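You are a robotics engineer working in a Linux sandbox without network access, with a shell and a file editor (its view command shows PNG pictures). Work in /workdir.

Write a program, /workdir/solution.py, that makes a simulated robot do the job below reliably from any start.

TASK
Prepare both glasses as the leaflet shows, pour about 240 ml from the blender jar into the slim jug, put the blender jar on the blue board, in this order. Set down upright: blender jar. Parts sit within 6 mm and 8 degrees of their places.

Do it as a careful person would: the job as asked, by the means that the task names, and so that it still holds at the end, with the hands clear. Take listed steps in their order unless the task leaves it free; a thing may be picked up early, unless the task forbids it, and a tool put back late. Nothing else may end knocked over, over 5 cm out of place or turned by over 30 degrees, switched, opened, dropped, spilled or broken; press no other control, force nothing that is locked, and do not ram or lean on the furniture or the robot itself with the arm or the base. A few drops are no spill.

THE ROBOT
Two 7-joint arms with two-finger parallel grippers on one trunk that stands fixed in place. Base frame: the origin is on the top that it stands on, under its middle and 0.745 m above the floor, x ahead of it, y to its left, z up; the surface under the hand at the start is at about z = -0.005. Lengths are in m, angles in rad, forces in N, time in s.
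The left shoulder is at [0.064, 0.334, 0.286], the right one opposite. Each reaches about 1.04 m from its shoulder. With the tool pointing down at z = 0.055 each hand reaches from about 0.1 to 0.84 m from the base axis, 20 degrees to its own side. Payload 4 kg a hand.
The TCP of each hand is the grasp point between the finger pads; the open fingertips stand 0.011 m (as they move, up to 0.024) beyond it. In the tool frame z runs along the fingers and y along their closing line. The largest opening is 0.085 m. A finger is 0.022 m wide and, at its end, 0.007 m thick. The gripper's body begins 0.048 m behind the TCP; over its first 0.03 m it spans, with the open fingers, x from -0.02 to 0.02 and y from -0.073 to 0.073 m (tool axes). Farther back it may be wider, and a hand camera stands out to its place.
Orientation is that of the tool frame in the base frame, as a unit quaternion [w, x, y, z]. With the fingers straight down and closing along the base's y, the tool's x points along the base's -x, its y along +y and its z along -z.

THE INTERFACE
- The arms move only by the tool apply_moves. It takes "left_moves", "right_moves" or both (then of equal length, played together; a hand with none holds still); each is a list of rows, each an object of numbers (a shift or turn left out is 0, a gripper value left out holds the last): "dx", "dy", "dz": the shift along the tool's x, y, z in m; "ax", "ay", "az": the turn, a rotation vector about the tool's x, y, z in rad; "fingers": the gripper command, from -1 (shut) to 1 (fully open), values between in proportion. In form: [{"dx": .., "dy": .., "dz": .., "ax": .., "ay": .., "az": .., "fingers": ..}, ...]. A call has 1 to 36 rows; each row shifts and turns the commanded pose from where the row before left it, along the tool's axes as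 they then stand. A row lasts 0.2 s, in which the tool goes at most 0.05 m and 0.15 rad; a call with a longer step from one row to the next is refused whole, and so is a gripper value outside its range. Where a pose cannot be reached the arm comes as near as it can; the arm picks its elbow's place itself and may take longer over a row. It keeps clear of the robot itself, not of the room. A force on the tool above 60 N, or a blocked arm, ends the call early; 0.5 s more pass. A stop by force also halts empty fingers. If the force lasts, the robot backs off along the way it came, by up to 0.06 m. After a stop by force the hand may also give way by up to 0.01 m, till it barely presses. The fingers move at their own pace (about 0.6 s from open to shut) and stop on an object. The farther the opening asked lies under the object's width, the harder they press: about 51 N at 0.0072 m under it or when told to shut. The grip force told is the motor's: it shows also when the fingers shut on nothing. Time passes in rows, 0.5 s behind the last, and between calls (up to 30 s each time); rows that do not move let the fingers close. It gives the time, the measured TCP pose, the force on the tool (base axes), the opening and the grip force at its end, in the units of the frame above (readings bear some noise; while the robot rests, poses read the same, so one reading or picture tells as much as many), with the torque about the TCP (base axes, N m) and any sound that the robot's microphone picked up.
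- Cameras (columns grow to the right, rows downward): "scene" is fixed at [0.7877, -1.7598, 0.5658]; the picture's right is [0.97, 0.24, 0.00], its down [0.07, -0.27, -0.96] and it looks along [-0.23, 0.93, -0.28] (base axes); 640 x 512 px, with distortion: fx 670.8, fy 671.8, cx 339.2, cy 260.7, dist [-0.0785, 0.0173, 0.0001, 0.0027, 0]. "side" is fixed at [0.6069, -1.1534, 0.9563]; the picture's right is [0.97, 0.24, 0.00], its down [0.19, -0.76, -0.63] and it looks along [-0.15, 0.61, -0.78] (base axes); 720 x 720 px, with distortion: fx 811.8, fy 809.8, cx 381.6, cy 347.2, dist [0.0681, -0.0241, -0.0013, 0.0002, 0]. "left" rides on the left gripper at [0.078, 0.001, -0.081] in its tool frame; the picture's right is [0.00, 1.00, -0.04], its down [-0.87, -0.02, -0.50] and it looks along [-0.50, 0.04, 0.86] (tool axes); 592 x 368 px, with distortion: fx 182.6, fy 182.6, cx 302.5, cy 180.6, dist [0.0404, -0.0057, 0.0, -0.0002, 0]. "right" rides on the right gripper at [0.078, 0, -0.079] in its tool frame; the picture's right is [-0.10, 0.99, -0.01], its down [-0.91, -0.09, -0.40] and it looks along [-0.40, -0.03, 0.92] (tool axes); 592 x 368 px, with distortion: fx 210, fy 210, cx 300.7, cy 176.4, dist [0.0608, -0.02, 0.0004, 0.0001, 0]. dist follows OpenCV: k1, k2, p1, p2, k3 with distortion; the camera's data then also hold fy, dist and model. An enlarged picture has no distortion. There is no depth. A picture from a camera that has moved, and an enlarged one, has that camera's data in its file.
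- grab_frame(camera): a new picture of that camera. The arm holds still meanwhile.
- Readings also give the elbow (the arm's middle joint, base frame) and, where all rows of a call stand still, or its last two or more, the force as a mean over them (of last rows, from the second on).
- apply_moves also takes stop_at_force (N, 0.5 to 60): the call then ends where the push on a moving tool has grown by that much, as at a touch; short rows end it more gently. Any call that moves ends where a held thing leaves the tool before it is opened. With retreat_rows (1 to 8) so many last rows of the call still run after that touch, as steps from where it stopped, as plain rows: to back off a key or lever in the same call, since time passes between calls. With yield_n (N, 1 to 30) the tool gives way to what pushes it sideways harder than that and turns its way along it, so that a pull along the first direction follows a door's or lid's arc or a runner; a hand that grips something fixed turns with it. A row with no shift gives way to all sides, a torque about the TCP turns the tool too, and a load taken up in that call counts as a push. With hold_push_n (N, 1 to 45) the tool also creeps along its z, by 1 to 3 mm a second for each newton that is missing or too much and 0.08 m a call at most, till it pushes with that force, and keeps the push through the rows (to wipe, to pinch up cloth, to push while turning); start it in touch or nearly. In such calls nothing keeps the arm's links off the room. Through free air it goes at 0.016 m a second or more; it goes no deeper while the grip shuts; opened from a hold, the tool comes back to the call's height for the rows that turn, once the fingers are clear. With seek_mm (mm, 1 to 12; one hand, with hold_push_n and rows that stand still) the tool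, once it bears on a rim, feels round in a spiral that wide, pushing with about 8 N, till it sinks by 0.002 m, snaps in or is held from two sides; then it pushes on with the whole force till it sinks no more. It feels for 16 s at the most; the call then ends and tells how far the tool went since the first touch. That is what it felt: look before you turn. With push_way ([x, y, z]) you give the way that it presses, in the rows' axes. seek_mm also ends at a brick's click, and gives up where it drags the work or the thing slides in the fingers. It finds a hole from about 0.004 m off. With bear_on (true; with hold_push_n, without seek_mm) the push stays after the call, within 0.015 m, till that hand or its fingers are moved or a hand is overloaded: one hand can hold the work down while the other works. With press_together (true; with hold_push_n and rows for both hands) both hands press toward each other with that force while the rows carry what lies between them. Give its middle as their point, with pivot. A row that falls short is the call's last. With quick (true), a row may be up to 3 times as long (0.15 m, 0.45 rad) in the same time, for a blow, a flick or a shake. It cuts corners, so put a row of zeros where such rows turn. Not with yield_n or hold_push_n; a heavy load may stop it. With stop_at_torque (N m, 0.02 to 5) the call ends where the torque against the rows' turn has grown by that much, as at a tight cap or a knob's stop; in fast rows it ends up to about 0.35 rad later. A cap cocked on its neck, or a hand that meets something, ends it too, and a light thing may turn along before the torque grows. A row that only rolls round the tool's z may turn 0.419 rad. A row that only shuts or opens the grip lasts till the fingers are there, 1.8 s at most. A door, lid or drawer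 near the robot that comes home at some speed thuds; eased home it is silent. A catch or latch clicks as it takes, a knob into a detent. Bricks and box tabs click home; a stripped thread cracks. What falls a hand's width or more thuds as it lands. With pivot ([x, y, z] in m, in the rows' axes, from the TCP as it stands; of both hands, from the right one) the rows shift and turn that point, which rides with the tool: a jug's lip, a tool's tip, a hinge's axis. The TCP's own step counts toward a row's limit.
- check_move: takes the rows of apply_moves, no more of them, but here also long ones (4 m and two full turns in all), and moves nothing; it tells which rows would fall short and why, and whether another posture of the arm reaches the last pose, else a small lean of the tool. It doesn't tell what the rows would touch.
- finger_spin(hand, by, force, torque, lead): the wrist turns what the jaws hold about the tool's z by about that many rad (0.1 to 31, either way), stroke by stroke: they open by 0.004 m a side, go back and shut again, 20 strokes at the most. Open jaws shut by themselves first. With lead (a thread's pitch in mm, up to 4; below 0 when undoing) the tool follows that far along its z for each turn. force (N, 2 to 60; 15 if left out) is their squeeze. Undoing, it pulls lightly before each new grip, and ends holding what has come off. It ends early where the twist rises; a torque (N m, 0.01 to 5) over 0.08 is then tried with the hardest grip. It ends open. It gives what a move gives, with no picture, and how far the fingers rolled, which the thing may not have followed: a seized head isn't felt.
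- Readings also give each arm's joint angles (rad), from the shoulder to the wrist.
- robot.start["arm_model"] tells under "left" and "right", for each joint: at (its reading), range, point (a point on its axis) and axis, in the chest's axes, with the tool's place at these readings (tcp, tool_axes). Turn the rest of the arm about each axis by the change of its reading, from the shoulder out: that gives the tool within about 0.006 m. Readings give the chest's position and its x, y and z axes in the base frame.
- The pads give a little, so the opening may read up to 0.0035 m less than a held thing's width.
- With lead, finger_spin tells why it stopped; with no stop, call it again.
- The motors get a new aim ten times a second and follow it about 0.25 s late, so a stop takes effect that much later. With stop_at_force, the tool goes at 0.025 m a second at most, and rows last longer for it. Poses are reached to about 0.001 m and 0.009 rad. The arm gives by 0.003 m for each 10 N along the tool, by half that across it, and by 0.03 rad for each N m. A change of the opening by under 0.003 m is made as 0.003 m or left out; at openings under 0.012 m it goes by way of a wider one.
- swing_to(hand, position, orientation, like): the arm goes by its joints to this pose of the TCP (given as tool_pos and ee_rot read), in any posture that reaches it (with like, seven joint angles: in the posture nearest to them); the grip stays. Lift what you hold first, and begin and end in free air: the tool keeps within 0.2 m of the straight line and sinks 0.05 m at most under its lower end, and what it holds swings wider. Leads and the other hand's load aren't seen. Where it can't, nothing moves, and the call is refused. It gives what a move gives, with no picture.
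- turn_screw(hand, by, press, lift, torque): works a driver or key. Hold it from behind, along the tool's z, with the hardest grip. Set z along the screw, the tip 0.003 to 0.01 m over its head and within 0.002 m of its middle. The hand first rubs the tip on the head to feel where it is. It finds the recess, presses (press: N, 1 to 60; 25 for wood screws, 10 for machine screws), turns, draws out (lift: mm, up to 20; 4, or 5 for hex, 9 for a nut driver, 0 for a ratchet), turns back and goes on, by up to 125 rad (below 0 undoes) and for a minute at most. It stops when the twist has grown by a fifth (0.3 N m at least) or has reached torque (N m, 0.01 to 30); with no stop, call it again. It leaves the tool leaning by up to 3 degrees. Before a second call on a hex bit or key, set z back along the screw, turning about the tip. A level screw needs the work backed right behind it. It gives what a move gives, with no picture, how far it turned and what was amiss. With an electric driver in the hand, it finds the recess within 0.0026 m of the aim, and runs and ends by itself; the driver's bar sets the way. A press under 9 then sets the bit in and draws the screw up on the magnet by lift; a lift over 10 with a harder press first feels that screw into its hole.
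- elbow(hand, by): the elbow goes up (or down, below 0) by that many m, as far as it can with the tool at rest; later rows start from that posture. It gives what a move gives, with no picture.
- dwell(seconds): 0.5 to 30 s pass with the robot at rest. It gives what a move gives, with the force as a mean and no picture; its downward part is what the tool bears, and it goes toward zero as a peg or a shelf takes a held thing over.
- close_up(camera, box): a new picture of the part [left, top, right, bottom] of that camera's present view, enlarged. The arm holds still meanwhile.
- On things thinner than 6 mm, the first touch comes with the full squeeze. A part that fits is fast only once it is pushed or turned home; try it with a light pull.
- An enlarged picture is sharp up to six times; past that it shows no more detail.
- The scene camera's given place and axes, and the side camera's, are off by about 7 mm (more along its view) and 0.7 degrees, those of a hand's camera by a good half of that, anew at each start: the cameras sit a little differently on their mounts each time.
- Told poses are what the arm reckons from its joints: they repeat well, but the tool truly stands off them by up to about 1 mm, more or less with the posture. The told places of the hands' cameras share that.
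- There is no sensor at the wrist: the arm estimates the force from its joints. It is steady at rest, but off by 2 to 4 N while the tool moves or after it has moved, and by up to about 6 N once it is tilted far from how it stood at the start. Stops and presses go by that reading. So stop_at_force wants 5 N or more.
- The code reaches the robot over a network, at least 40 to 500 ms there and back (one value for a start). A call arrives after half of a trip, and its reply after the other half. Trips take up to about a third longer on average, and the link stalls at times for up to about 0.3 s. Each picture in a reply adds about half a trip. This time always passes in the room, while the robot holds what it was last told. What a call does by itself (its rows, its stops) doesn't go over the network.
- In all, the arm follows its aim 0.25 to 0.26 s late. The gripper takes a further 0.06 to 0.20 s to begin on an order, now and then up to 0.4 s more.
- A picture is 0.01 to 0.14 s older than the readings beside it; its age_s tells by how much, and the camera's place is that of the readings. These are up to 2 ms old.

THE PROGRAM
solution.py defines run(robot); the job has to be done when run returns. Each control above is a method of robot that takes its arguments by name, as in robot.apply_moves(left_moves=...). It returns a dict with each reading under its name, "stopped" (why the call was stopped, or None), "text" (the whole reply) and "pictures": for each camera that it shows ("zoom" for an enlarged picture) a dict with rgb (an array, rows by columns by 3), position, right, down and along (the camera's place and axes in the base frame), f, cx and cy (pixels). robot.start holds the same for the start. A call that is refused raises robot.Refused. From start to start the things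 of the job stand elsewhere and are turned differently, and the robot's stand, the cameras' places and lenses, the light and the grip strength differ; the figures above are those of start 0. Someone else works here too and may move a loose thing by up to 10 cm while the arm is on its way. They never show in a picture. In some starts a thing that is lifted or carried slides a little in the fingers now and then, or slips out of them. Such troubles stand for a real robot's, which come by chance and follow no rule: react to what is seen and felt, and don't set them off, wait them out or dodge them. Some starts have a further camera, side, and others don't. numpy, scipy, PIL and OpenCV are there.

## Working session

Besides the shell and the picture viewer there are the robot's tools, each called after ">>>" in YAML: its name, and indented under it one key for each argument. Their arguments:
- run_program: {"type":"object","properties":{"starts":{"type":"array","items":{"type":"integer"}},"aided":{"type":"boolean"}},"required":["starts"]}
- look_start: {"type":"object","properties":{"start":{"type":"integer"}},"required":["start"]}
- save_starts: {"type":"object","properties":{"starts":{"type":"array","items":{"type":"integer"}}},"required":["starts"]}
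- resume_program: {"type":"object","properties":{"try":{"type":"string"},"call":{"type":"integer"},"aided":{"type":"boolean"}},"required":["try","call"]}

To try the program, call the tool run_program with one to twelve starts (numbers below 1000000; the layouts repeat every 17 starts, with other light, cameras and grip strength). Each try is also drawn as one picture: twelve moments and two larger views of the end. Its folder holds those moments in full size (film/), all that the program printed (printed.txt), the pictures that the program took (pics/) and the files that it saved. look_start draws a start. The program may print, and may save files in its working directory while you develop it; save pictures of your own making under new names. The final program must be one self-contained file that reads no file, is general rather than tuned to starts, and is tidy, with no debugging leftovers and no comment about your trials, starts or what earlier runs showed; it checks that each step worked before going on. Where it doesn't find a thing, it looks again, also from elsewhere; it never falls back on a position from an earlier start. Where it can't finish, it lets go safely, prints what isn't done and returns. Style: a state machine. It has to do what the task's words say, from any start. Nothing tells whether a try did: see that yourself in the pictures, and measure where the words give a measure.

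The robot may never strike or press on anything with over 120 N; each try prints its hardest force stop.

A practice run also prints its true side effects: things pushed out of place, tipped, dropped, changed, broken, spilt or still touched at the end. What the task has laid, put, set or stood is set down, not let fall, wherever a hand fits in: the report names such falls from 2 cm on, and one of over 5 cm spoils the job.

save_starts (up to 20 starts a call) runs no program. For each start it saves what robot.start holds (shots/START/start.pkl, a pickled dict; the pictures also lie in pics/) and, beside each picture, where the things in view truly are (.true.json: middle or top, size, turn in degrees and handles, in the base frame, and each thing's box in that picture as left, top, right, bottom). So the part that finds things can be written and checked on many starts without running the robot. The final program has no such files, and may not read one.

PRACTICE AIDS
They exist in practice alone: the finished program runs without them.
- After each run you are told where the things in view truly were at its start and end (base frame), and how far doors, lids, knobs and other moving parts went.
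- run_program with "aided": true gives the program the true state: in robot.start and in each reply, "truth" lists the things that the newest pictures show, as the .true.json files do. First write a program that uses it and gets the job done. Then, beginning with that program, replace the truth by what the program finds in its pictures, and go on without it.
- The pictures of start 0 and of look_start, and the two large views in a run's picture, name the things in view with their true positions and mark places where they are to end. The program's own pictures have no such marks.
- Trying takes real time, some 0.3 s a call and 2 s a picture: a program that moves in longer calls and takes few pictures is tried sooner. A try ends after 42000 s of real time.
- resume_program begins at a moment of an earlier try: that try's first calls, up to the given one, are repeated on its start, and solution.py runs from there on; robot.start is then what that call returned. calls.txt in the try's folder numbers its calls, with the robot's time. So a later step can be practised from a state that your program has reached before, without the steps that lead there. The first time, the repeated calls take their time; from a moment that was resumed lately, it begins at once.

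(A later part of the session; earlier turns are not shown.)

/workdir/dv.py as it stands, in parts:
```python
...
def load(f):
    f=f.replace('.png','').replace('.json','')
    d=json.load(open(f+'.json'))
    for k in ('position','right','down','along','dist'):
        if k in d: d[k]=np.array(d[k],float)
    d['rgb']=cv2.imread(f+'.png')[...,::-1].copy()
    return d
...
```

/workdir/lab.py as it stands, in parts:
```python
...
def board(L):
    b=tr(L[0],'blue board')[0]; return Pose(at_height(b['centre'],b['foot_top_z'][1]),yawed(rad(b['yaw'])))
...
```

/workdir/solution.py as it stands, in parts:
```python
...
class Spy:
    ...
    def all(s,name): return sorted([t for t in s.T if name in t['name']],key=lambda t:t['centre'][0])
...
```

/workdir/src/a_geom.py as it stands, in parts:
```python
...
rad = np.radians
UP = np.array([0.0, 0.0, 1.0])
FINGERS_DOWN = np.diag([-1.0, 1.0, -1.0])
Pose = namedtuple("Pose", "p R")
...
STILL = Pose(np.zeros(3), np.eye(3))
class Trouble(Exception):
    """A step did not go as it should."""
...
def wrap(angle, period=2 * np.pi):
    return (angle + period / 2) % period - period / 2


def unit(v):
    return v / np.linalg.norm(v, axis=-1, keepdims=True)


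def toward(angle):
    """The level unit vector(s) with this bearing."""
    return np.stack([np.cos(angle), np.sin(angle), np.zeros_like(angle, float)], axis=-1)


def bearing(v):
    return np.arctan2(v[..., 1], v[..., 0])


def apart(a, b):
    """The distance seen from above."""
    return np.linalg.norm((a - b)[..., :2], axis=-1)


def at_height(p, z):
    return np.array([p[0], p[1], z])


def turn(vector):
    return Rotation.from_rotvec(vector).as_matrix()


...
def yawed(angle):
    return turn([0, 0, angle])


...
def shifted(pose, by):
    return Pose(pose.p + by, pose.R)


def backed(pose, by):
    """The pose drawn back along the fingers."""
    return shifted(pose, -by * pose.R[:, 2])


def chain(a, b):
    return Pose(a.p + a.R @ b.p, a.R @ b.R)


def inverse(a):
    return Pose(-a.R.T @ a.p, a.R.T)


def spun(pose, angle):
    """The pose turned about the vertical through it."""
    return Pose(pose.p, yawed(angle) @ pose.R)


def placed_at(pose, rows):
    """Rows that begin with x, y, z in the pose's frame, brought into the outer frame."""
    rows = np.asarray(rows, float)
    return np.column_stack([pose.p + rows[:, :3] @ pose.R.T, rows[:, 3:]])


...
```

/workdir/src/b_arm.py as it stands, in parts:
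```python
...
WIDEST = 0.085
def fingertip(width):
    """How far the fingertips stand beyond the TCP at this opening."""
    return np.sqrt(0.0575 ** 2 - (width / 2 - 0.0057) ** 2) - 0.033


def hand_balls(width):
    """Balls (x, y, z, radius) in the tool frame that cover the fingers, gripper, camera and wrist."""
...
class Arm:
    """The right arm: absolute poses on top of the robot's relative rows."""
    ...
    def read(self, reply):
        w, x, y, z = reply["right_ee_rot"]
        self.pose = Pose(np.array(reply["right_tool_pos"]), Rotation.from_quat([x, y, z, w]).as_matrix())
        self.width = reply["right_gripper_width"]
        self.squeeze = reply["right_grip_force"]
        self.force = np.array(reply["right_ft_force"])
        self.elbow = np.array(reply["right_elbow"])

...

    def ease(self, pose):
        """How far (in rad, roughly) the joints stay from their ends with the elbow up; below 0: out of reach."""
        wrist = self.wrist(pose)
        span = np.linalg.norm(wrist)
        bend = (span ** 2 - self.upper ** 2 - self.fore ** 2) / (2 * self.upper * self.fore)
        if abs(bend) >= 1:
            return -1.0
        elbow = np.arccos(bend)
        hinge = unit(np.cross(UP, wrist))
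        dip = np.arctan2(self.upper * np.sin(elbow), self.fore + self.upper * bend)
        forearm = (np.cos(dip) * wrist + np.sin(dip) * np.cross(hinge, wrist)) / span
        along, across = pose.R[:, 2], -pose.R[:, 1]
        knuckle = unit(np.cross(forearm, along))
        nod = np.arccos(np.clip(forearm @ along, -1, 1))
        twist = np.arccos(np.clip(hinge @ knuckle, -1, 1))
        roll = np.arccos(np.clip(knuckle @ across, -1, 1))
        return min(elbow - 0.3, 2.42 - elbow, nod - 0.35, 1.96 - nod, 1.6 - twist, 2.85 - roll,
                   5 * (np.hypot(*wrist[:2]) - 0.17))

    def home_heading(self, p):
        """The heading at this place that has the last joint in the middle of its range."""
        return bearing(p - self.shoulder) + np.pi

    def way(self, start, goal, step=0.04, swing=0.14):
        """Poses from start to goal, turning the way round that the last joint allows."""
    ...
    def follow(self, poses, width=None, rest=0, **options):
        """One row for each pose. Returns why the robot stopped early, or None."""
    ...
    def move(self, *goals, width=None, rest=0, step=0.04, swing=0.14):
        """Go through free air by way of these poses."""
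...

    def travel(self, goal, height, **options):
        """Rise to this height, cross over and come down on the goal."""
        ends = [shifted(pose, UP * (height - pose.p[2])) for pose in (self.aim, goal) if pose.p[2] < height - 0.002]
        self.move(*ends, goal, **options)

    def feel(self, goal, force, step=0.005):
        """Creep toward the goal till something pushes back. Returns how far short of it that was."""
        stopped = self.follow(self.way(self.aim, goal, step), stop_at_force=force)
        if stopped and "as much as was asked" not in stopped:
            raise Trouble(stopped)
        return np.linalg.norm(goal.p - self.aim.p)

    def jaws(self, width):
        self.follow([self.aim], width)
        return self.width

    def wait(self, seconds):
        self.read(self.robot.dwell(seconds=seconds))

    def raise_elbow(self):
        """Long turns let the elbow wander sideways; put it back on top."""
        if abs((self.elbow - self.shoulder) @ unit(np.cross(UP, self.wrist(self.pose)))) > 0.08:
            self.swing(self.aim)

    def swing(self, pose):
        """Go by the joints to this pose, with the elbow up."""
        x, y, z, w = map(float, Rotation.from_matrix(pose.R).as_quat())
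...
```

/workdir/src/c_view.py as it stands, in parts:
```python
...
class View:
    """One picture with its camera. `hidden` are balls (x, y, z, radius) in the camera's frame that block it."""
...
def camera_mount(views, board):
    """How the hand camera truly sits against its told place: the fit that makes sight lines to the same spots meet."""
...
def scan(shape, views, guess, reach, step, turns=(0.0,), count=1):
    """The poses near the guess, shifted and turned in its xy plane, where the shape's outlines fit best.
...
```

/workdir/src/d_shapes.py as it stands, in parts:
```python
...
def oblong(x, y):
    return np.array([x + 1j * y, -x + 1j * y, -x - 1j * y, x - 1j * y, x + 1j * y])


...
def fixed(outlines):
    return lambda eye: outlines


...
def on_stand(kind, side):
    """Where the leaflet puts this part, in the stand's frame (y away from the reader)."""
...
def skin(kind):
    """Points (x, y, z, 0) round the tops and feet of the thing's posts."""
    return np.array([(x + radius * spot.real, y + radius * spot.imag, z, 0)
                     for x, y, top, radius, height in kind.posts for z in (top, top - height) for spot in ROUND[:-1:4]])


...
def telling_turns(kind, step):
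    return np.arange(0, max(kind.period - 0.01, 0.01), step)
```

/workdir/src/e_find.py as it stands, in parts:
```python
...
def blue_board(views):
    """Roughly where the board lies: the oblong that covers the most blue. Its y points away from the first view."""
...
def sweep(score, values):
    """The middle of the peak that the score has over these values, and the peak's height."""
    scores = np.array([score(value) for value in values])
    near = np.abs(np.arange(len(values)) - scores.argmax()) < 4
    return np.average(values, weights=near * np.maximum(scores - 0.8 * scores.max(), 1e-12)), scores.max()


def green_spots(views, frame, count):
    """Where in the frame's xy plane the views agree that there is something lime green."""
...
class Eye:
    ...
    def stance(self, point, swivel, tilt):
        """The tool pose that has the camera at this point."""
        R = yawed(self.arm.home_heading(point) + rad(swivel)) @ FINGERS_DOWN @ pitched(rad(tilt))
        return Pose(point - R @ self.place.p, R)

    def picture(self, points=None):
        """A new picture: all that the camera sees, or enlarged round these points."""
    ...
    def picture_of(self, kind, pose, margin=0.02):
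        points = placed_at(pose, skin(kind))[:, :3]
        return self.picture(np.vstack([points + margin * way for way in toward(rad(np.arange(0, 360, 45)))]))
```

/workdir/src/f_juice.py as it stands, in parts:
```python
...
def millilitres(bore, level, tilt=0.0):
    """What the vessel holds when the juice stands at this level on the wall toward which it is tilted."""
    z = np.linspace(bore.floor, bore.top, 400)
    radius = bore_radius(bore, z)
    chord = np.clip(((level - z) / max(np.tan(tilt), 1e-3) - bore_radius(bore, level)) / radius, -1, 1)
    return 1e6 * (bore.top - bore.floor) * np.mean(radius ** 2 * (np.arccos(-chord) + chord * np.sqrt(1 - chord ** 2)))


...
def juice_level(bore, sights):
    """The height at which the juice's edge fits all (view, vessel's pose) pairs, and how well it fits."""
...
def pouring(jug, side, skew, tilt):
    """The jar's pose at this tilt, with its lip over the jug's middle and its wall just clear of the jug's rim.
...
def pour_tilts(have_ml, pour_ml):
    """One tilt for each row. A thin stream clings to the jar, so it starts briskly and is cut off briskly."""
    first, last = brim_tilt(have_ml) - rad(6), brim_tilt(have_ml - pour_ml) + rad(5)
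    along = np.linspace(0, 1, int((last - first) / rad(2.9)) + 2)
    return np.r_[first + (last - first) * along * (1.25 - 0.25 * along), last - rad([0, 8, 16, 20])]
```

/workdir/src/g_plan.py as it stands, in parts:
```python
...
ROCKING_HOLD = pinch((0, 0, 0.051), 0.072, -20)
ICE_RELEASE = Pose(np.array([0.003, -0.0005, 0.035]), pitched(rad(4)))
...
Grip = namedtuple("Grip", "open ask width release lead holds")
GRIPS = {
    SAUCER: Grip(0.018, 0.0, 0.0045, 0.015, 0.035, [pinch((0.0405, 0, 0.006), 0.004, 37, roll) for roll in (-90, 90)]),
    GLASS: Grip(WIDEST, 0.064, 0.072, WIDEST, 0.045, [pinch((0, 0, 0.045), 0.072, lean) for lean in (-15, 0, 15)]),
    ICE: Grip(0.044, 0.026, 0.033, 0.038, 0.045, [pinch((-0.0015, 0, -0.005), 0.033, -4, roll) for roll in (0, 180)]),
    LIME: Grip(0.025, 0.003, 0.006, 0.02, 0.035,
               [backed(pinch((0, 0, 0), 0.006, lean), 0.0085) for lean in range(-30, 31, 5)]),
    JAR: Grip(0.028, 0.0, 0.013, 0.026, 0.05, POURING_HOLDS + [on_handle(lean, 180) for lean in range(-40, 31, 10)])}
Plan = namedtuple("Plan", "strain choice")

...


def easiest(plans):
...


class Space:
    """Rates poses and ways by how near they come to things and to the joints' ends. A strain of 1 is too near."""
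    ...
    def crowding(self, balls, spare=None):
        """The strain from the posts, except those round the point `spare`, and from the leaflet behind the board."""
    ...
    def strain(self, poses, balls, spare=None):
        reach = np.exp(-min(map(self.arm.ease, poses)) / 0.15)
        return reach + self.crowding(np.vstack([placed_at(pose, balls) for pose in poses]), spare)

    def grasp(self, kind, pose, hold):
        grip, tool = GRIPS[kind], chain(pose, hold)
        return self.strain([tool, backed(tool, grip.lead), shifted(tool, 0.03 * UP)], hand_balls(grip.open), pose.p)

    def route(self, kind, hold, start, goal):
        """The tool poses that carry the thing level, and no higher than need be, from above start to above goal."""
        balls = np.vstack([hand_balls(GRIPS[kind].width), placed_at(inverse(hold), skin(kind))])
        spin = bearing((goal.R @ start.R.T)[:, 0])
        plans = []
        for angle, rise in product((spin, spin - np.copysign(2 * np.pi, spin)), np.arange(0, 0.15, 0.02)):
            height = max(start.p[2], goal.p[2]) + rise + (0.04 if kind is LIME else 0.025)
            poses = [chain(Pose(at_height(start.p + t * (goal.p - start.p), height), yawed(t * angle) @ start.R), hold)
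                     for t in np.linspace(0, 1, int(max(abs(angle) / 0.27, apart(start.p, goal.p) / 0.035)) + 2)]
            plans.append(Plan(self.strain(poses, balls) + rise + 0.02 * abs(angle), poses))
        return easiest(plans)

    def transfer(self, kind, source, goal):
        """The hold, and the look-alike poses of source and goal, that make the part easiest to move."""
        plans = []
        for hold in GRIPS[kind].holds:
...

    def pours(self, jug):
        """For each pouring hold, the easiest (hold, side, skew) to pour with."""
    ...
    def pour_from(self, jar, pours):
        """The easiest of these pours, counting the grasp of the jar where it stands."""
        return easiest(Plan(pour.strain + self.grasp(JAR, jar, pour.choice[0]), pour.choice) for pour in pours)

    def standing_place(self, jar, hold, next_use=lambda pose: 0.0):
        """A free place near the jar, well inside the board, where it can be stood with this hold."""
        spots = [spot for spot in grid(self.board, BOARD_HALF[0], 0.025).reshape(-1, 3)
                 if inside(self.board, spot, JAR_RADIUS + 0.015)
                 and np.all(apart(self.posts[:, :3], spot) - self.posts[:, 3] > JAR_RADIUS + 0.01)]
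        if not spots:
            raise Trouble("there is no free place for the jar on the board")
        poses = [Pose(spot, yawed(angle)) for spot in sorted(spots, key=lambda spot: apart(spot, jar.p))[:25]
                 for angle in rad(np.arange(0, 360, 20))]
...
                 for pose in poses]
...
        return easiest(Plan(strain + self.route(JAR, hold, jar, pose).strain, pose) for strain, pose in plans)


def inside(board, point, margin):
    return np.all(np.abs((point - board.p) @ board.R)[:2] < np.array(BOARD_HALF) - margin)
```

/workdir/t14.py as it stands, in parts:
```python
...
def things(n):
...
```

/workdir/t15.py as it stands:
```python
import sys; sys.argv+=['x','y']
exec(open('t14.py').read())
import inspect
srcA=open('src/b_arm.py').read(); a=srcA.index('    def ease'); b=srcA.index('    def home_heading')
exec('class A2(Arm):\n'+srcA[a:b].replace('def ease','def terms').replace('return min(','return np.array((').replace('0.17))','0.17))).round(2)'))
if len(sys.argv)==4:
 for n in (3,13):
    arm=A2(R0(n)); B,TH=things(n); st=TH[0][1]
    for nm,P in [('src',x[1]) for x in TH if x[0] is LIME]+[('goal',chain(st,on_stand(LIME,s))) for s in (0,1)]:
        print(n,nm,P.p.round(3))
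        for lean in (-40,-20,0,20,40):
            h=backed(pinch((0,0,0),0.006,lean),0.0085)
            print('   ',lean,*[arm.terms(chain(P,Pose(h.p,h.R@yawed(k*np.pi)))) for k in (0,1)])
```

```bash
cd /workdir && python - <<'E'
p='src/g_plan.py'; s=open(p).read()
s=s.replace("for lean in (0, -15, 15, -30, 30, -40, 40)]","for lean in range(-30, 31, 5)]").replace("ICE: Grip(0.046","ICE: Grip(0.044")
s=s.replace('''            plans += [Plan(a.strain + b.strain + self.route(kind, hold, a.choice, b.choice).strain + hold.R[2, 2] + 1,
                           (hold, a.choice, b.choice)) for a, b in product(*ends)]
        return easiest(plans)
''','''            plans += [Plan(a.strain + b.strain + hold.R[2, 2] + 1, (hold, a.choice, b.choice)) for a, b in product(*ends)]
        return easiest(Plan(strain + self.route(kind, *choice).strain, choice) for strain, choice in shortlist(plans, 8))
''').replace('''            ends = [sorted((Plan(self.grasp(kind, spun(end, angle), hold), spun(end, angle))
                            for angle in look_alike_turns(kind)), key=lambda plan: plan.strain)[:2] for end in (source, goal)]
''','''            ends = [shortlist((Plan(self.grasp(kind, spun(end, angle), hold), spun(end, angle))
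                               for angle in look_alike_turns(kind)), 2) for end in (source, goal)]
''').replace('''def easiest(plans):
    return min(plans, key=lambda plan: plan.strain)
''','''def shortlist(plans, count):
    return sorted(plans, key=lambda plan: plan.strain)[:count]


def easiest(plans):
    return shortlist(plans, 1)[0]
''').replace('''        plans = sorted((Plan(self.grasp(JAR, pose, hold) + self.crowding(placed_at(pose, skin(JAR))) + apart(pose.p, jar.p), pose)
                        for pose in poses), key=lambda plan: plan.strain)[:200]
        plans = sorted((Plan(strain + next_use(pose), pose) for strain, pose in plans), key=lambda plan: plan.strain)[:12]
''','''        plans = [Plan(self.grasp(JAR, pose, hold) + self.crowding(placed_at(pose, skin(JAR))) + apart(pose.p, jar.p), pose)
                 for pose in poses]
        plans = shortlist((Plan(strain + next_use(pose), pose) for strain, pose in shortlist(plans, 200)), 12)
''')
open(p,'w').write(s)
E
cat > t16.py <<'E'
import sys; sys.argv+=['x']*5
exec(open('t15.py').read())
for n in (4,6,9,14):
    arm=A2(R0(n)); B,TH=things(n); st=TH[0][1]; by=bearing(B.R[:,0])
    jar=[x[1] for x in TH if x[0] is JAR][0]; jug=[x[1] for x in TH if x[0] is JUG][0]
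    sp=Space(arm,B,[(JUG,jug),(STAND,st)]+[(k,chain(st,on_stand(k,s))) for k in (SAUCER,GLASS,LIME) for s in (0,1)]); pours=sp.pours(jug)
    if n in(6,9): jar=chain(B,Pose(np.array([0.175,0.075,0]),yawed(rad(-73))))
    p=sp.pour_from(jar,pours); h=p.choice[0]; r=sp.route(JAR,h,jar,pouring(jug,*p.choice[1:],0)); print(n,p.strain,r.strain)
    for q in r.choice:
        J=chain(q,inverse(h)); print('  ',((J.p-B.p)@B.R).round(3),arm.terms(q),'%.2f %.2f'%(sp.crowding(placed_at(q,hand_balls(0.013))),sp.crowding(placed_at(J,skin(JAR)))))
E
python t16.py
```

```text
4 0.6436455025167773 1.0812224795124636
   [0.233 0.104 0.11 ] [0.04 2.08 1.29 0.32 1.43 1.6  2.59] 0.00 0.00
   [0.224 0.103 0.11 ] [0.42 1.7  1.05 0.56 1.45 1.85 2.4 ] 0.00 0.00
   [0.215 0.101 0.11 ] [0.63 1.49 0.9  0.71 1.48 2.14 2.24] 0.00 0.02
   [0.206 0.099 0.11 ] [0.77 1.35 0.8  0.81 1.53 2.45 2.11] 0.00 0.02
   [0.197 0.098 0.11 ] [0.85 1.27 0.75 0.86 1.59 2.79 2.03] 0.00 0.00
   [0.188 0.096 0.11 ] [0.88 1.24 0.75 0.86 1.55 2.57 2.  ] 0.00 0.00
   [0.18  0.094 0.11 ] [0.86 1.26 0.78 0.83 1.5  2.24 2.02] 0.00 0.00
   [0.171 0.093 0.11 ] [0.8  1.32 0.84 0.77 1.46 1.92 2.09] 0.00 0.01
   [0.162 0.091 0.11 ] [0.7  1.42 0.94 0.67 1.43 1.63 2.18] 0.00 0.03
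   [0.153 0.089 0.11 ] [0.57 1.55 1.05 0.56 1.42 1.37 2.29] 0.00 0.09
   [0.144 0.087 0.11 ] [0.41 1.71 1.17 0.44 1.43 1.12 2.41] 0.00 0.24
6 0.3654110195585506 1.9924777351996483
   [0.175 0.075 0.25 ] [0.66 1.46 1.09 0.52 0.81 1.2  2.14] 0.00 0.00
   [0.143 0.088 0.25 ] [1.13 0.99 0.76 0.85 0.75 1.23 1.62] 0.00 0.00
   [0.111 0.101 0.25 ] [1.47 0.65 0.46 1.15 0.69 1.35 1.13] 0.00 0.00
   [0.079 0.114 0.25 ] [1.7  0.42 0.13 1.48 0.75 1.68 0.71] 0.00 0.00
   [0.047 0.127 0.25 ] [ 1.82  0.3  -0.09  1.7   1.48  2.7   0.45] 0.00 0.00
   [0.015 0.14  0.25 ] [1.82 0.3  0.23 1.38 0.68 1.5  0.46] 0.00 0.00
   [-0.016  0.153  0.25 ] [1.7  0.42 0.61 1.   0.66 1.12 0.7 ] 0.00 0.00
   [-0.048  0.166  0.25 ] [1.51 0.61 0.91 0.7  0.76 0.91 1.06] 0.00 0.00
9 0.7858095158031185 2.0869965483398314
   [0.175 0.075 0.11 ] [-0.09  2.21  1.45  0.16  1.42  1.14  2.62] 0.00 0.01
   [0.156 0.09  0.11 ] [0.17 1.95 1.3  0.31 1.43 1.13 2.54] 0.00 0.04
   [0.136 0.104 0.11 ] [0.32 1.8  1.22 0.39 1.43 1.13 2.46] 0.00 0.26
14 0.4527962939341466 1.534548091014464
   [0.229 0.14  0.25 ] [0.69 1.43 0.94 0.67 0.81 1.36 2.11] 0.00 0.00
   [0.194 0.144 0.25 ] [1.08 1.04 0.66 0.95 0.77 1.38 1.67] 0.00 0.00
   [0.16  0.147 0.25 ] [1.37 0.75 0.41 1.2  0.73 1.48 1.26] 0.00 0.00
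   [0.126 0.151 0.25 ] [1.59 0.53 0.17 1.44 0.79 1.72 0.89] 0.00 0.00
   [0.091 0.154 0.25 ] [ 1.73  0.39 -0.05  1.66  1.24  2.4   0.62] 0.00 0.00
   [0.057 0.158 0.25 ] [1.8  0.32 0.02 1.59 0.96 2.02 0.47] 0.00 0.00
   [0.023 0.162 0.25 ] [1.8  0.32 0.33 1.28 0.67 1.43 0.48] 0.00 0.00
   [-0.012  0.165  0.25 ] [1.73 0.39 0.63 0.98 0.67 1.13 0.63] 0.00 0.00
   [-0.046  0.169  0.25 ] [1.61 0.51 0.87 0.74 0.75 0.93 0.86] 0.00 0.00
```

```bash
cd /workdir && python - <<'E'
p='src/b_arm.py'; s=open(p).read()
a=s.index('    def ease'); b=s.index('    def home_heading')
s=s[:a]+'''    def ease(self, poses):
        """How far (in rad, roughly) the joints stay from their ends with the elbow up; below 0: out of reach."""
        def angle(a, b):
            return np.arccos(np.clip(np.sum(a * b, 1), -1, 1))

        wrist, R = np.array([self.wrist(pose) for pose in poses]), np.array([pose.R for pose in poses])
        span = np.linalg.norm(wrist, axis=1, keepdims=True)
        bend = (span ** 2 - self.upper ** 2 - self.fore ** 2) / (2 * self.upper * self.fore)
        if np.abs(bend).max() >= 1:
            return 0.7 - np.abs(bend).max()
        elbow = np.arccos(bend)
        hinge = unit(np.cross(UP, wrist))
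        dip = np.arctan2(self.upper * np.sin(elbow), self.fore + self.upper * bend)
        forearm = (np.cos(dip) * wrist + np.sin(dip) * np.cross(hinge, wrist)) / span
        knuckle = unit(np.cross(forearm, R[:, :, 2]))
        nod, twist, roll = angle(forearm, R[:, :, 2]), angle(hinge, knuckle), angle(knuckle, -R[:, :, 1])
        return min(map(np.min, (elbow - 0.3, 2.45 - elbow, nod - 0.25, 1.96 - nod, 1.6 - twist, 2.85 - roll,
                                5 * (np.hypot(wrist[:, 0], wrist[:, 1]) - 0.17))))

'''+s[b:]
open(p,'w').write(s)
p='src/a_geom.py'; s=open(p).read()
s=s.replace('''    return turn([0, 0, angle])''','''    c, s = np.cos(angle), np.sin(angle)
    return np.array([[c, -s, 0], [s, c, 0], [0, 0, 1]])''')
open(p,'w').write(s)
p='src/g_plan.py'; s=open(p).read()
s=s.replace("min(map(self.arm.ease, poses))","self.arm.ease(poses)")
a=s.index('    def route'); b=s.index('    def transfer')
s=s[:a]+'''    def route(self, kind, hold, start, goal):
        """The tool poses that carry the thing level, and no higher than need be, from above start to above goal."""
        grip = GRIPS[kind]
        balls = np.vstack([hand_balls(grip.width), placed_at(inverse(hold), skin(kind))])
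        line, spin = goal.p - start.p, bearing((goal.R @ start.R.T)[:, 0])
        plans = []
        for angle, rise, slope, bow in product((spin, spin - np.copysign(2 * np.pi, spin)), np.arange(0, 0.13, 0.025),
                                               (0.2, 1.0), (0.0, -0.1, 0.1)):
            t = np.linspace(0, 1, int(max(abs(angle) / 0.25, (np.linalg.norm(line) + 2 * abs(bow)) / 0.025, 10)) + 2)
            points = start.p + np.outer(t, line) + np.outer(np.sin(np.pi * t), bow * toward(bearing(line) + np.pi / 2))
            points[:, 2] = np.minimum(start.p[2] + slope * t, goal.p[2] + slope * (1 - t))
            points[:, 2] = np.minimum(points[:, 2], max(start.p[2], goal.p[2]) + rise) + grip.lead
            poses = [chain(Pose(point, yawed(part * angle) @ start.R), hold) for part, point in zip(t, points)]
            plans.append(Plan(self.strain(poses, balls) + rise + 1.5 * abs(bow) + 0.02 * abs(angle), poses))
        return easiest(plans)

'''+s[b:]
s=s.replace("0.033, 0.038, 0.045,","0.033, 0.038, 0.06,").replace("0.013, 0.026, 0.05,","0.013, 0.026, 0.04,").replace("0.006, 0.02, 0.035,","0.006, 0.02, 0.042,").replace("WIDEST, 0.045, [","WIDEST, 0.04, [").replace("shortlist(plans, 8))","shortlist(plans, 6))")
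open(p,'w').write(s)
E
cat > src/h_bench.py <<'E'


# ---------------------------------------------------------------- the bench

# The camera's places over the board (x, y, height), each with the hand's swivel and tilt in degrees.
VIEWPOINTS = [((0.0, 0.0, 0.4), -17, 17), ((-0.17, 0.0, 0.34), -110, 25), ((0.12, -0.1, 0.32), -105, 0),
              ((0.03, -0.14, 0.33), -60, 42), ((0.2, 0.02, 0.33), -30, 40), ((0.12, 0.04, 0.34), 65, 15),
              ((-0.1, -0.08, 0.32), 90, 45), ((-0.03, -0.03, 0.31), 25, -5)]
CRUISE, LOOK_HEIGHT = 0.19, 0.29


class Bench:
    """Keeps track of where the things are, and looks for them."""

    def __init__(self, arm, eye, board):
        self.arm, self.eye, self.board = arm, eye, board
        self.stand = None
        self.loose = {}
        self.placed = set()
        self.surveys = 0

    def things(self):
        loose = [(kind, pose) for kind, poses in self.loose.items() for pose in poses[:self.missing(kind)]]
        return loose + [(kind, chain(self.stand, on_stand(kind, side))) for kind, side in self.placed]

    def missing(self, kind):
        return kind.count - sum((kind, side) in self.placed for side in (0, 1))

    def space(self):
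        return Space(self.arm, self.board, self.things())

    def go(self, pose, width):
        """Bring the empty hand to this pose, over the tops of the things."""
        arm, height = self.arm, self.board.p[2] + CRUISE
        start, goal = (shifted(end, max(height - end.p[2], 0) * UP) for end in (arm.aim, pose))
        middle = self.eye.stance(self.board.p + (LOOK_HEIGHT + 0.01) * UP, 0, 0)
        straight = arm.ease(arm.way(start, goal)) > min(arm.ease([start, goal]), 0.1) - 0.15
        arm.move(start, *([] if straight else [middle]), goal, pose, width=width, rest=3)

    def look_from(self, point):
        space = self.space()
        stances = [(self.eye.stance(point, swivel, tilt), 0.0005 * abs(swivel) + 0.002 * abs(tilt - 20))
                   for swivel, tilt in product(range(-90, 91, 30), (28, 20, 12, 4))]
        self.go(easiest(Plan(space.strain([pose], hand_balls(WIDEST)) + cost, pose) for pose, cost in stances).choice, WIDEST)
        self.arm.raise_elbow()

    def look_at(self, kind, guess, aside=0.0):
        """A close picture from above the guess, and the thing's pose in it (None if it isn't there)."""
        self.look_from(at_height(guess.p + aside, self.board.p[2] + LOOK_HEIGHT))
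        view = self.eye.picture_of(kind, guess, 0.022)
        pose, score = fit(kind, view, guess, 0.02)
        if kind is STAND and score > kind.sure:
            pose = self.note_stand(pose)
        return view, pose if score > kind.sure else None

    def note_stand(self, pose):
        self.stand = pose if pose.R[:, 0] @ self.board.R[:, 0] > 0 else spun(pose, np.pi)
        self.loose[STAND] = [self.stand]
        return self.stand

    def raise_board(self, by):
        self.board, self.stand = shifted(self.board, by * UP), shifted(self.stand, by * UP)
        self.loose = {kind: [shifted(pose, by * UP) for pose in poses] for kind, poses in self.loose.items()}

    def survey(self):
        """Picture the board from all round, each time from other places, and note the likely places of all things."""
        views, aside = [], 0.025 * min(self.surveys, 1) * toward(2.4 * self.surveys)
        for place, swivel, tilt in VIEWPOINTS:
            self.go(self.eye.stance(self.board.p + self.board.R @ place + aside, swivel, tilt), WIDEST)
            views.append(self.eye.picture())
        self.surveys += 1
        if self.eye.mount is STILL:
            self.eye.mount = camera_mount(views, self.board)
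            for view in views:
                view.pose = chain(view.told, self.eye.mount)
        self.board = scan(fixed({0.0: [oblong(*BOARD_HALF)]}), views, self.board, 0.1, 0.003, rad(np.arange(-6, 6.1, 0.5)))[0].pose
        self.loose = {}
        self.note_stand(scan(STAND.shape, views, self.board, 0.4, 0.002, telling_turns(STAND, rad(4)))[0].pose)
        if self.surveys == 1:
            self.raise_board(sweep(lambda z: scan(STAND.shape, views, shifted(self.stand, z * UP), 0.008, 0.001)[0].score,
                                   np.arange(-0.021, 0.022, 0.003))[0])
        for kind in (JAR, SAUCER, DISH, GLASS, JUG, LIME, ICE):
            self.loose[kind] = self.likely_places(kind, views)[:self.missing(kind) + 2 * (self.surveys > 1)]

    def likely_places(self, kind, views):
        frame = shifted(self.board, kind.rest * UP)
        if kind is LIME:
            matches = green_spots(views, frame, 16)
        else:
            matches = scan(kind.shape, views, frame, 0.42, 0.002, telling_turns(kind, rad(15)), 16)
        matches.sort(key=lambda match: -match.score * (1 if inside(self.board, match.pose.p, 0) else 0.2))
        taken = [pose.p for other, pose in self.things() if other not in (STAND, DISH)]
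        places = [pose for pose, _ in matches if all(apart(pose.p, point) > 0.03 for point in taken)]
        if kind is ICE:
            return [Pose(at_height(post, frame.p[2]), frame.R) for post in placed_at(self.loose[DISH][0], DISH.posts)] + places
        return places

    def locate(self, kind):
        """The exact pose of a loose thing of this kind; of two, the one nearer to the robot."""
        for attempt in range(3):
            if attempt:
                self.survey()
            places, count = self.loose[kind], self.missing(kind)
            places[:count] = sorted(places[:count], key=lambda pose: apart(pose.p, self.arm.shoulder))
            while places:
                _, pose = self.look_at(kind, places[0])
                if pose and apart(pose.p, places[0].p) > 0.012:
                    _, pose = self.look_at(kind, pose)
                if pose:
                    places[0] = pose
                    return pose
                del places[0]
        raise Trouble(f"no {kind.name} is found")

    def seat(self, kind, side, aside=0.0):
        """Look at what bears this part. Returns the picture and the pose that the part is to have."""
        bearer = {SAUCER: STAND, GLASS: SAUCER}.get(kind, GLASS)
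        expected = self.stand if bearer is STAND else chain(self.stand, on_stand(bearer, side))
        view, pose = self.look_at(bearer, expected, aside)
        if pose is None:
            self.survey()
            raise Trouble(f"the {bearer.name} is not where it was")
        goal = chain(self.stand, on_stand(kind, side))
        return view, goal if bearer is STAND else shifted(goal, pose.p - expected.p)

    def juice(self, kind):
        """How many ml the jar or the jug holds, from two slanting looks into it."""
        pose, sights = self.locate(kind), []
        for angle in rad([-40, -170]):
            self.look_from(pose.p + self.board.R @ toward(angle) * 0.075 + 0.31 * UP)
            view = self.eye.picture_of(kind, pose, 0.008)
            sights.append((view, fit(kind, view, pose, 0.006).pose))
        level, score = juice_level(BORES[kind], sights)
        return millilitres(BORES[kind], level)
E
cat > src/i_job.py <<'E'


# ---------------------------------------------------------------- the job

Load = namedtuple("Load", "kind hold source")
MOST_TROUBLES, MOST_TRIES = 10, 4


def misfit(kind, pose, goal):
    """How much of the allowed 6 mm and 8 degrees the part uses up."""
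    askew = abs(wrap(bearing((goal.R.T @ pose.R)[:, 0]), kind.period)) if kind.period else 0.0
    return max(apart(pose.p, goal.p) / 0.006, askew / rad(8))


class Job:
    """The state machine. A state is a method that returns the next state; a Trouble leads to `recover`."""

    def __init__(self, robot):
        self.robot = robot
        self.arm = Arm(robot)
        self.eye = Eye(robot, self.arm)
        self.bench = self.goal = self.load = self.pour_plan = self.jar_ml = None
        self.steps = [(kind, side) for kind in (SAUCER, GLASS, ICE, LIME, ICE) for side in (0, 1)]
        self.tries = Counter()
        self.height_known = False
        self.poured_ml = 0.0
        self.faults = []

    def run(self):
        state = self.survey
        while state:
            try:
                state = state()
            except (Trouble, self.robot.Refused) as trouble:
                print(f"{state.__name__}: {trouble}")
                self.tries["recover"] += 1
                state = self.recover if self.tries["recover"] <= MOST_TROUBLES + 2 else self.report

    # ------------------------------------------------------------ states: getting ready

    def survey(self):
        """Find the board and all that is on it."""
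        if self.tries["recover"]:
            views = [View(self.robot.grab_frame(camera="scene")["pictures"]["scene"]), self.eye.picture()]
        else:
            views = [View(self.robot.start["pictures"][camera]) for camera in ("scene", "right")]
        self.bench = Bench(self.arm, self.eye, blue_board(views))
        self.arm.swing(self.overhead())
        self.bench.survey()
        return self.touch

    def touch(self):
        """Feel the height of the stand, which the pictures give only to a few millimetres."""
        seat = chain(self.bench.locate(STAND), on_stand(SAUCER, 1)).p
        tool = Pose(seat + fingertip(0) * UP, yawed(self.arm.home_heading(seat)) @ FINGERS_DOWN)
        self.bench.go(backed(tool, 0.015), 0.0)
        self.arm.feel(backed(tool, -0.008), 5, 0.0015)
        error = self.arm.pose.p[2] - tool.p[2]
        self.arm.move(backed(tool, 0.02))
        if abs(error) > 0.005:
            raise Trouble("the stand is not felt where it is seen")
        self.bench.raise_board(error)
        self.height_known = True
        return self.inspect

    # ------------------------------------------------------------ states: the glasses

    def inspect(self):
        """Look at the place of the part whose turn it is, and choose what to do about it."""
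        if not self.steps:
            return self.gauge
        bench, step = self.bench, self.steps[0]
        kind, side = step
        if step not in bench.placed:
            _, self.goal = bench.seat(kind, side)
            return self.fetch
        for aside in (0.0, 0.03 * bench.stand.R @ on_stand(kind, side).R[:, 0]):
            view, self.goal = bench.seat(kind, side, aside)
            pose, score = fit(kind, view, self.goal, 0.018)
            if score > kind.sure:
                break
        else:
            bench.placed.remove(step)
            raise Trouble(f"the {kind.name} has not stayed in its place")
        off = misfit(kind, pose, self.goal)
        if off > 0.55 + 0.1 * self.tries[step] and self.tries[step] < MOST_TRIES:
            self.tries[step] += 1
            if kind is ICE:
                return self.rock
            bench.placed.remove(step)
            return self.take_part(pose)
        if off > 1:
            self.faults.append(f"the {kind.name} of glass {side + 1} is off its place")
        self.tries[step] += 1
        del self.steps[0]
        return self.inspect

    def fetch(self):
        """Find the next part and pick it up."""
        kind, _ = self.steps[0]
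        self.bench.locate(kind)
        return self.take_part(self.bench.loose[kind].pop(0))

    def place(self):
        """Carry the part to its place and leave it there."""
        kind, hold, source = self.load
        self.carry(source, self.goal)
        if kind is LIME:
            self.slot_in(self.goal)
        else:
            self.lower(self.goal)
        self.bench.placed.add(self.steps[0])
        self.release(slim=kind is ICE)
        return self.inspect

    def rock(self):
        """Lift the glass a little and tip it in short nudges till the ice has slid to the middle."""
        bench, arm, (_, side) = self.bench, self.arm, self.steps[0]
        glass, space = shifted(self.goal, -ICE.rest * UP), bench.space()
        glass = easiest(Plan(space.grasp(GLASS, spun(glass, angle), ROCKING_HOLD), spun(glass, angle))
                        for angle in look_alike_turns(GLASS)).choice
        self.grasp(GLASS, ROCKING_HOLD, glass)
        glass, tip, nudge = shifted(glass, 0.008 * UP), rad(2.4), None
        arm.move(chain(glass, ROCKING_HOLD), step=0.003, rest=2)
        middle = Pose(glass.p + ICE.rest * UP, self.goal.R)
        for _ in range(20):
            ice, score = fit(ICE, self.eye.picture_of(ICE, middle, 0.018), middle, 0.016)
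            askew, wanted = bearing((middle.R.T @ ice.R)[:, 0]), middle.p - ice.p
            if score < ICE.sure or misfit(ICE, ice, middle) < 0.4:
                break
            if abs(askew) > rad(3.2):
                glass, nudge = spun(glass, -np.clip(askew, -0.2, 0.2)), None
                arm.move(chain(glass, ROCKING_HOLD), swing=0.03, rest=2)
                continue
            if nudge is not None:
                slid = (nudge - wanted) @ unit(nudge)
                tip = min(tip + rad(np.interp(slid, [0.0004, 0.0015, 0.003, 0.006], [0.4, 0.05, 0.0, -0.3])), rad(6))
            nudge, tilt = wanted, turn(np.cross(UP, unit(wanted)) * tip)
            tipped = Pose(middle.p + tilt @ (glass.p - middle.p), tilt @ glass.R)
            arm.move(chain(tipped, ROCKING_HOLD), chain(glass, ROCKING_HOLD), rest=1)
        glass = Pose(chain(bench.stand, on_stand(GLASS, side)).p, glass.R)
        arm.move(chain(shifted(glass, 0.008 * UP), ROCKING_HOLD), step=0.001)
        self.lower(glass)
        self.release()
        return self.inspect

    # ------------------------------------------------------------ states: the juice

    def gauge(self):
        """Measure the juice, and pour if the jug lacks some."""
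        self.bench.locate(JUG)
        before, self.jar_ml = self.jar_ml, self.bench.juice(JAR)
        if self.tries["pour"]:
            self.poured_ml += before - self.jar_ml
        lacking = WANTED_ML - self.poured_ml
        return self.take_jar if min(lacking, self.jar_ml) > CLOSE_ENOUGH_ML and self.tries["pour"] < 3 else self.withdraw

    def take_jar(self):
        """Take the jar by its handle. If no hold for pouring can be reached, turn the jar first."""
        bench = self.bench
        bench.locate(JAR)
        jar, bench.loose[JAR] = bench.loose[JAR][0], []
        space = bench.space()
        pours = space.pours(bench.loose[JUG][0])
        plan = space.pour_from(jar, pours)
        if plan.strain < easiest(pours).strain + 0.5 * (1 + self.tries["turn"]):
            self.pour_plan = plan.choice
            self.grasp(JAR, plan.choice[0], jar)
            return self.pour
        holds = shortlist((Plan(space.grasp(JAR, jar, hold), hold) for hold in GRIPS[JAR].holds), 2)
        places = [space.standing_place(jar, hold, lambda pose: space.pour_from(pose, shortlist(pours, 4)).strain)
                  for _, hold in holds]
        hold, self.goal = easiest(Plan(a.strain + b.strain, (a.choice, b.choice)) for a, b in zip(holds, places)).choice
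        self.grasp(JAR, hold, jar)
        return self.turn_jar

    def turn_jar(self):
        self.stand_jar(self.load.source, self.goal)
        self.tries["turn"] += 1
        return self.take_jar

    def pour(self):
        """Bring the jar to the jug, tilt it as far as the lacking juice asks, and right it again."""
        arm, (hold, side, skew), jug = self.arm, self.pour_plan, self.bench.loose[JUG][0]

        def tools(tilts):
            return [chain(pouring(jug, side, skew, tilt), hold) for tilt in tilts]

        self.carry(self.load.source, shifted(pouring(jug, side, skew, 0.0), -GRIPS[JAR].lead * UP))
        self.eye.picture()
        tilts = pour_tilts(self.jar_ml, WANTED_ML - self.poured_ml)
        arm.move(*tools(np.linspace(0, tilts[0], 15)), rest=2)
        self.tries["pour"] += 1
        stopped = arm.follow(tools(np.r_[tilts[1:], np.linspace(tilts[-1], 0, 14)[1:]]))
        if stopped:
            raise Trouble(stopped)
        return self.park

    def park(self):
        """Stand the jar on the board."""
        jar = chain(self.arm.aim, inverse(self.load.hold))
        self.stand_jar(jar, self.bench.space().standing_place(jar, self.load.hold).choice)
        return self.gauge

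    # ------------------------------------------------------------ states: ending

    def recover(self):
        """Put back what is held, and go on from a fresh look while tries are left."""
        if self.load and self.holding():
            kind, hold, source = self.load
            self.carry(Pose(chain(self.arm.aim, inverse(hold)).p, yawed(bearing((self.arm.aim.R @ hold.R.T)[:, 0]))), source)
            self.lower(source)
            self.release()
        self.load = None
        if self.tries["recover"] >= MOST_TROUBLES:
            return self.withdraw
        if self.bench:
            self.arm.move(shifted(self.arm.aim, max(self.bench.board.p[2] + CRUISE - self.arm.aim.p[2], 0) * UP))
            self.arm.swing(self.overhead())
        return self.inspect if self.height_known else self.survey

    def withdraw(self):
        if self.bench:
            self.bench.go(self.overhead(), WIDEST)
        return self.report

    def report(self):
        undone = self.faults + [f"the {kind.name} of glass {side + 1}" for kind, side in dict.fromkeys(self.steps)]
        if abs(self.poured_ml - WANTED_ML) > CLOSE_ENOUGH_ML:
            undone.append(f"{WANTED_ML} ml in the jug ({self.poured_ml:.0f} ml are poured)")
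        print("Not done: " + "; ".join(undone) if undone else f"Done; the jug holds about {self.poured_ml:.0f} ml.")

    # ------------------------------------------------------------ handling

    def overhead(self):
        place, swivel, tilt = VIEWPOINTS[0]
        return self.eye.stance(self.bench.board.p + place, swivel, tilt)

    def take_part(self, source):
        kind, _ = self.steps[0]
        goal = chain(self.goal, ICE_RELEASE) if kind is ICE else self.goal
        hold, source, self.goal = self.bench.space().transfer(kind, source, goal).choice
        self.grasp(kind, hold, source)
        return self.place

    def holding(self):
        grip = GRIPS[self.load.kind]
        return abs(self.arm.width - grip.width) < (grip.width - grip.ask) / 2 + 0.0005

    def grasp(self, kind, hold, pose):
        arm, grip, tool = self.arm, GRIPS[kind], chain(pose, hold)
        self.bench.go(backed(tool, grip.lead + 0.01), grip.open)
        self.eye.picture_of(kind, pose)
        short = arm.feel(tool, 8)
        if short > 0.0005:
            arm.move(backed(arm.aim, 0.002))
        self.load = Load(kind, hold, pose)
        if short < 0.005:
            arm.jaws(grip.ask)
        if not self.holding():
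            self.release()
            raise Trouble(f"the {kind.name} is not in the fingers")

    def carry(self, start, goal):
        kind, hold, _ = self.load
        step, swing = (0.01, 0.07) if kind is JAR else (0.03, 0.14)
        route = self.bench.space().route(kind, hold, start, goal).choice
        self.arm.move(route[0], step=0.008, swing=swing)
        self.arm.move(*route[1:], chain(shifted(goal, GRIPS[kind].lead * UP), hold), step=step, swing=swing, rest=1)
        if not self.holding():
            raise Trouble(f"the {kind.name} has slipped out")

    def lower(self, goal):
        """Lower the load till it is borne."""
        if self.arm.feel(shifted(chain(goal, self.load.hold), -0.003 * UP), 6, 0.002) > 0.028:
            raise Trouble(f"something is in the way of the {self.load.kind.name}")

    def slot_in(self, goal):
        """Feel along the lime wheel for its cut, and push that down over the rim."""
        for aside in (0.0, 0.0025, -0.0025, 0.005, -0.005, 0.0075, -0.0075):
            tool = chain(shifted(goal, aside * goal.R[:, 0] - 0.001 * UP), self.load.hold)
            self.arm.move(Pose(at_height(tool.p, self.arm.aim.p[2]), tool.R))
            if self.arm.feel(tool, 5, 0.0015) < 0.016:
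                return
            self.arm.move(shifted(self.arm.aim, 0.006 * UP))
        raise Trouble("the lime wheel does not go over the rim")

    def release(self, slim=False):
        """Open the fingers and draw them out; slim: narrowed again, to pass a glass's rim."""
        grip, self.load = GRIPS[self.load.kind], None
        self.arm.jaws(grip.release)
        if slim:
            self.arm.jaws(grip.ask)
        self.arm.move(backed(self.arm.aim, grip.lead + 0.01), step=0.012)
E
cat > src/x_spy.py <<'E'

import pickle as _pickle, time as _time
np.set_printoptions(suppress=True,precision=4,linewidth=200)
class Spy:
    """dev wrapper: logs truth with each picture and reports unexplained moves"""
    def __init__(s,robot):
        s.r=robot; s.start=robot.start; s.Refused=robot.Refused; s.log=[]; s.tag=''; s.T=[]; s.t=0; s.p=np.zeros(3); s.n=0; s.last=robot.start; s.job=None; s.note(robot.start)
    def note(s,r):
        if 'time' in r: s.t=r['time']; s.p=np.array(r.get('right_tool_pos',s.p)); s.last=r if 'right_tool_pos' in r else s.last
        new=[t for t in r.get('truth',[]) if 'size' in t]
        for name in set(t['name'] for t in new):
            A=[t for t in s.T if t['name']==name]; B=[t for t in new if t['name']==name]
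            pairs=sorted((np.linalg.norm(np.subtract(a['centre'],b['centre'])),i,j) for i,a in enumerate(A) for j,b in enumerate(B))
            ua=set();ub=set()
            for d,i,j in pairs:
                if i in ua or j in ub or (d>0.01 and ('sweet' in name or len(A)<len(B))): continue
                ua.add(i);ub.add(j)
                if d>0.008 and np.linalg.norm(s.p-B[j]['centre'])>0.11: print('!!MOVED',s.n,s.t,name,A[i]['centre'],A[i]['yaw'],'->',B[j]['centre'],B[j]['yaw'],B[j]['tilt'],'hand',s.p)
                A[i].update(B[j])
            s.T+=[dict(b) for j,b in enumerate(B) if j not in ub]
    def __getattr__(s,name):
        def call(**kw):
            r=getattr(s.r,name)(**kw); s.n+=1; s.note(r)
            if r['stopped'] and 'as much as was asked' not in r['stopped']: print('!!STOP',s.n,s.t,r['stopped'][:110])
            for l in r['text'].split('\n'):
                if 'sound' in l or 'heard' in l or 'thud' in l: print('!!SOUND',s.n,s.t,l)
            if r['pictures']: s.log.append(dict(tag=s.tag,n=s.n,kw=kw,truth=[dict(t) for t in s.T],pos=s.last['right_tool_pos'],rot=s.last['right_ee_rot'],width=s.last['right_gripper_width'],joints=s.last['right_joint angles'],mount=tuple(s.job.eye.mount),guess=getattr(s.job,'_guess',None),hold=s.job.load and tuple(s.job.load.hold)))
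            return r
        return call
    def pose(s,kind,p):
        nm={'stand':'teak','glass':'juice glass','ice dish':'dish'}.get(kind.name,kind.name)
        t=min([t for t in s.T if nm in t['name']],key=lambda t:np.linalg.norm(t['centre']-p),default=None)
        if t is None: return None
        a=rad(t['yaw']); c=np.array(t['centre'])-{'blender jar':0.0205,'slim jug':0.0195}.get(t['name'],0)*toward(a)
        return Pose(c-(0 if kind.rest else t['size'][2]/2)*UP,yawed(a)),t['tilt']
    def err(s,kind,pose):
        q=s.pose(kind,pose.p)
        if q is None: return ''
        return 'true%s y%.0f t%s'%(((q[0].p-pose.p)@pose.R*1000).round(1),np.degrees(wrap(bearing((pose.R.T@q[0].R)[:,0]),kind.period or 1e-6)),q[1])
    def dump(s): _pickle.dump(s.log,open('log.pkl','wb'))

def _hook(owner,name,before=None,after=None):
    get=(lambda:owner[name]) if isinstance(owner,dict) else (lambda:getattr(owner,name)); f=get()
    def g(*a,**k):
        if before: before(*a,**k)
        r=f(*a,**k)
        if after: after(r,*a,**k)
        return r
    g.__name__=name
    owner.__setitem__(name,g) if isinstance(owner,dict) else setattr(owner,name,g)
def _hn(h): return 'b%.0f s%.0f f%d'%(np.degrees(np.arccos(-h.R[2,2]))*np.sign(-h.R[0,2]),np.degrees(wrap(bearing(h.R[:,1])-np.pi/2,np.pi)),h.R[1,1]<0)
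def run(robot):
    spy=Spy(robot); job=spy.job=Job(spy); P=lambda *a:print('  ',spy.n,*a)
    for nm in ('survey','touch','fetch','place','rock','gauge','take_jar','turn_jar','aim_jar','pour','park','recover','withdraw'):
        if hasattr(Job,nm): _hook(Job,nm,lambda j,nm=nm:(setattr(spy,'tag',nm),print(nm.upper(),spy.n,'t%.0f'%spy.t,j.steps[0][0].name+str(j.steps[0][1]) if j.steps else '')))
    _hook(Job,'inspect',lambda j:setattr(spy,'tag','inspect'))
    _hook(Eye,'picture_of',lambda e,kind,pose,*a,**k:setattr(job,'_guess',(kind.name,*pose)),lambda *a,**k:setattr(job,'_guess',None))
    _hook(globals(),'fit',after=lambda r,kind,view,guess,reach:P('fit',kind.name,'%.2f'%r.score,((r.pose.p-guess.p)@guess.R*1000).round(1)[:2],'%.0f'%np.degrees(wrap(bearing((guess.R.T@r.pose.R)[:,0]),kind.period or 1e-6)),spy.err(kind,r.pose)))
    _hook(globals(),'juice_level',after=lambda r,*a:P('level',np.array(r)))
    _hook(Bench,'raise_board',after=lambda r,b,by:P('z0 %.4f by %.4f'%(b.board.p[2],by),[t['foot_top_z'][1] for t in spy.T if 'board' in t['name']]))
    _hook(Bench,'survey',after=lambda r,b:P('survey',*['%s:%.0f'%(k.name,1000*apart(spy.pose(k,p.p)[0].p,p.p)) for k,p in b.things() if spy.pose(k,p.p)]))
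    def held(tag):
        def f(r,j,*a,**k):
            if j.load: P(tag,_hn(j.load.hold),'w',j.arm.width,j.arm.squeeze,'F',j.arm.force,spy.err(j.load.kind,chain(j.arm.pose,inverse(j.load.hold))),'j3 %.1f'%spy.last['right_joint angles'][2])
        return f
    for nm in ('grasp','carry','lower','slot_in','pour'): _hook(Job,nm,after=held(nm))
    _hook(Arm,'feel',after=lambda r,a,*x,**k:r>0.0005 and P('short %.1f'%(r*1000)))
    _hook(Space,'transfer',after=lambda r,*a:P('strain %.2f'%r.strain))
    if 'tweak' in globals(): tweak(spy,job)
    try: job.run()
    finally:
        if spy.T and job.bench and job.bench.stand:
            st=spy.pose(STAND,job.bench.stand.p)[0]
            for k in (SAUCER,GLASS,ICE,LIME): print('END',k.name,*[spy.err(k,chain(st,on_stand(k,i))) for i in (0,1)])
        print('FIN',spy.n,spy.t,_time.process_time()); spy.dump(); print(' '*2600)
E
cat > src/y_dry.py <<'E'

def tweak(spy,job):
    globals()['pour_tilts']=lambda a,b:rad([3,4,3])
    def g(r,j):
        j.poured_ml=240
    _hook(Job,'park',after=g)
E
cat > build.sh <<'E'
#!/bin/sh
# build.sh [dev files...]
cd /workdir; cat src/[a-w]_*.py "$@" > solution.py; python -m py_compile solution.py
E
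chmod +x build.sh; python - <<'E'
p='/workdir/src/b_arm.py'; s=open(p).read()
a=s.index('    def travel'); b=s.index('    def feel')
s=s[:a]+s[b:]
s=s.replace('''            self.swing(self.aim)

''','''            self.swing(self.aim)
            self.follow([self.aim], rest=2)

''')
a=s.index('    def wait'); b=s.index('    def raise_elbow')
s=s[:a]+s[b:]
open(p,'w').write(s)
E
./build.sh src/x_spy.py src/y_dry.py
```

```text
(no output)
```

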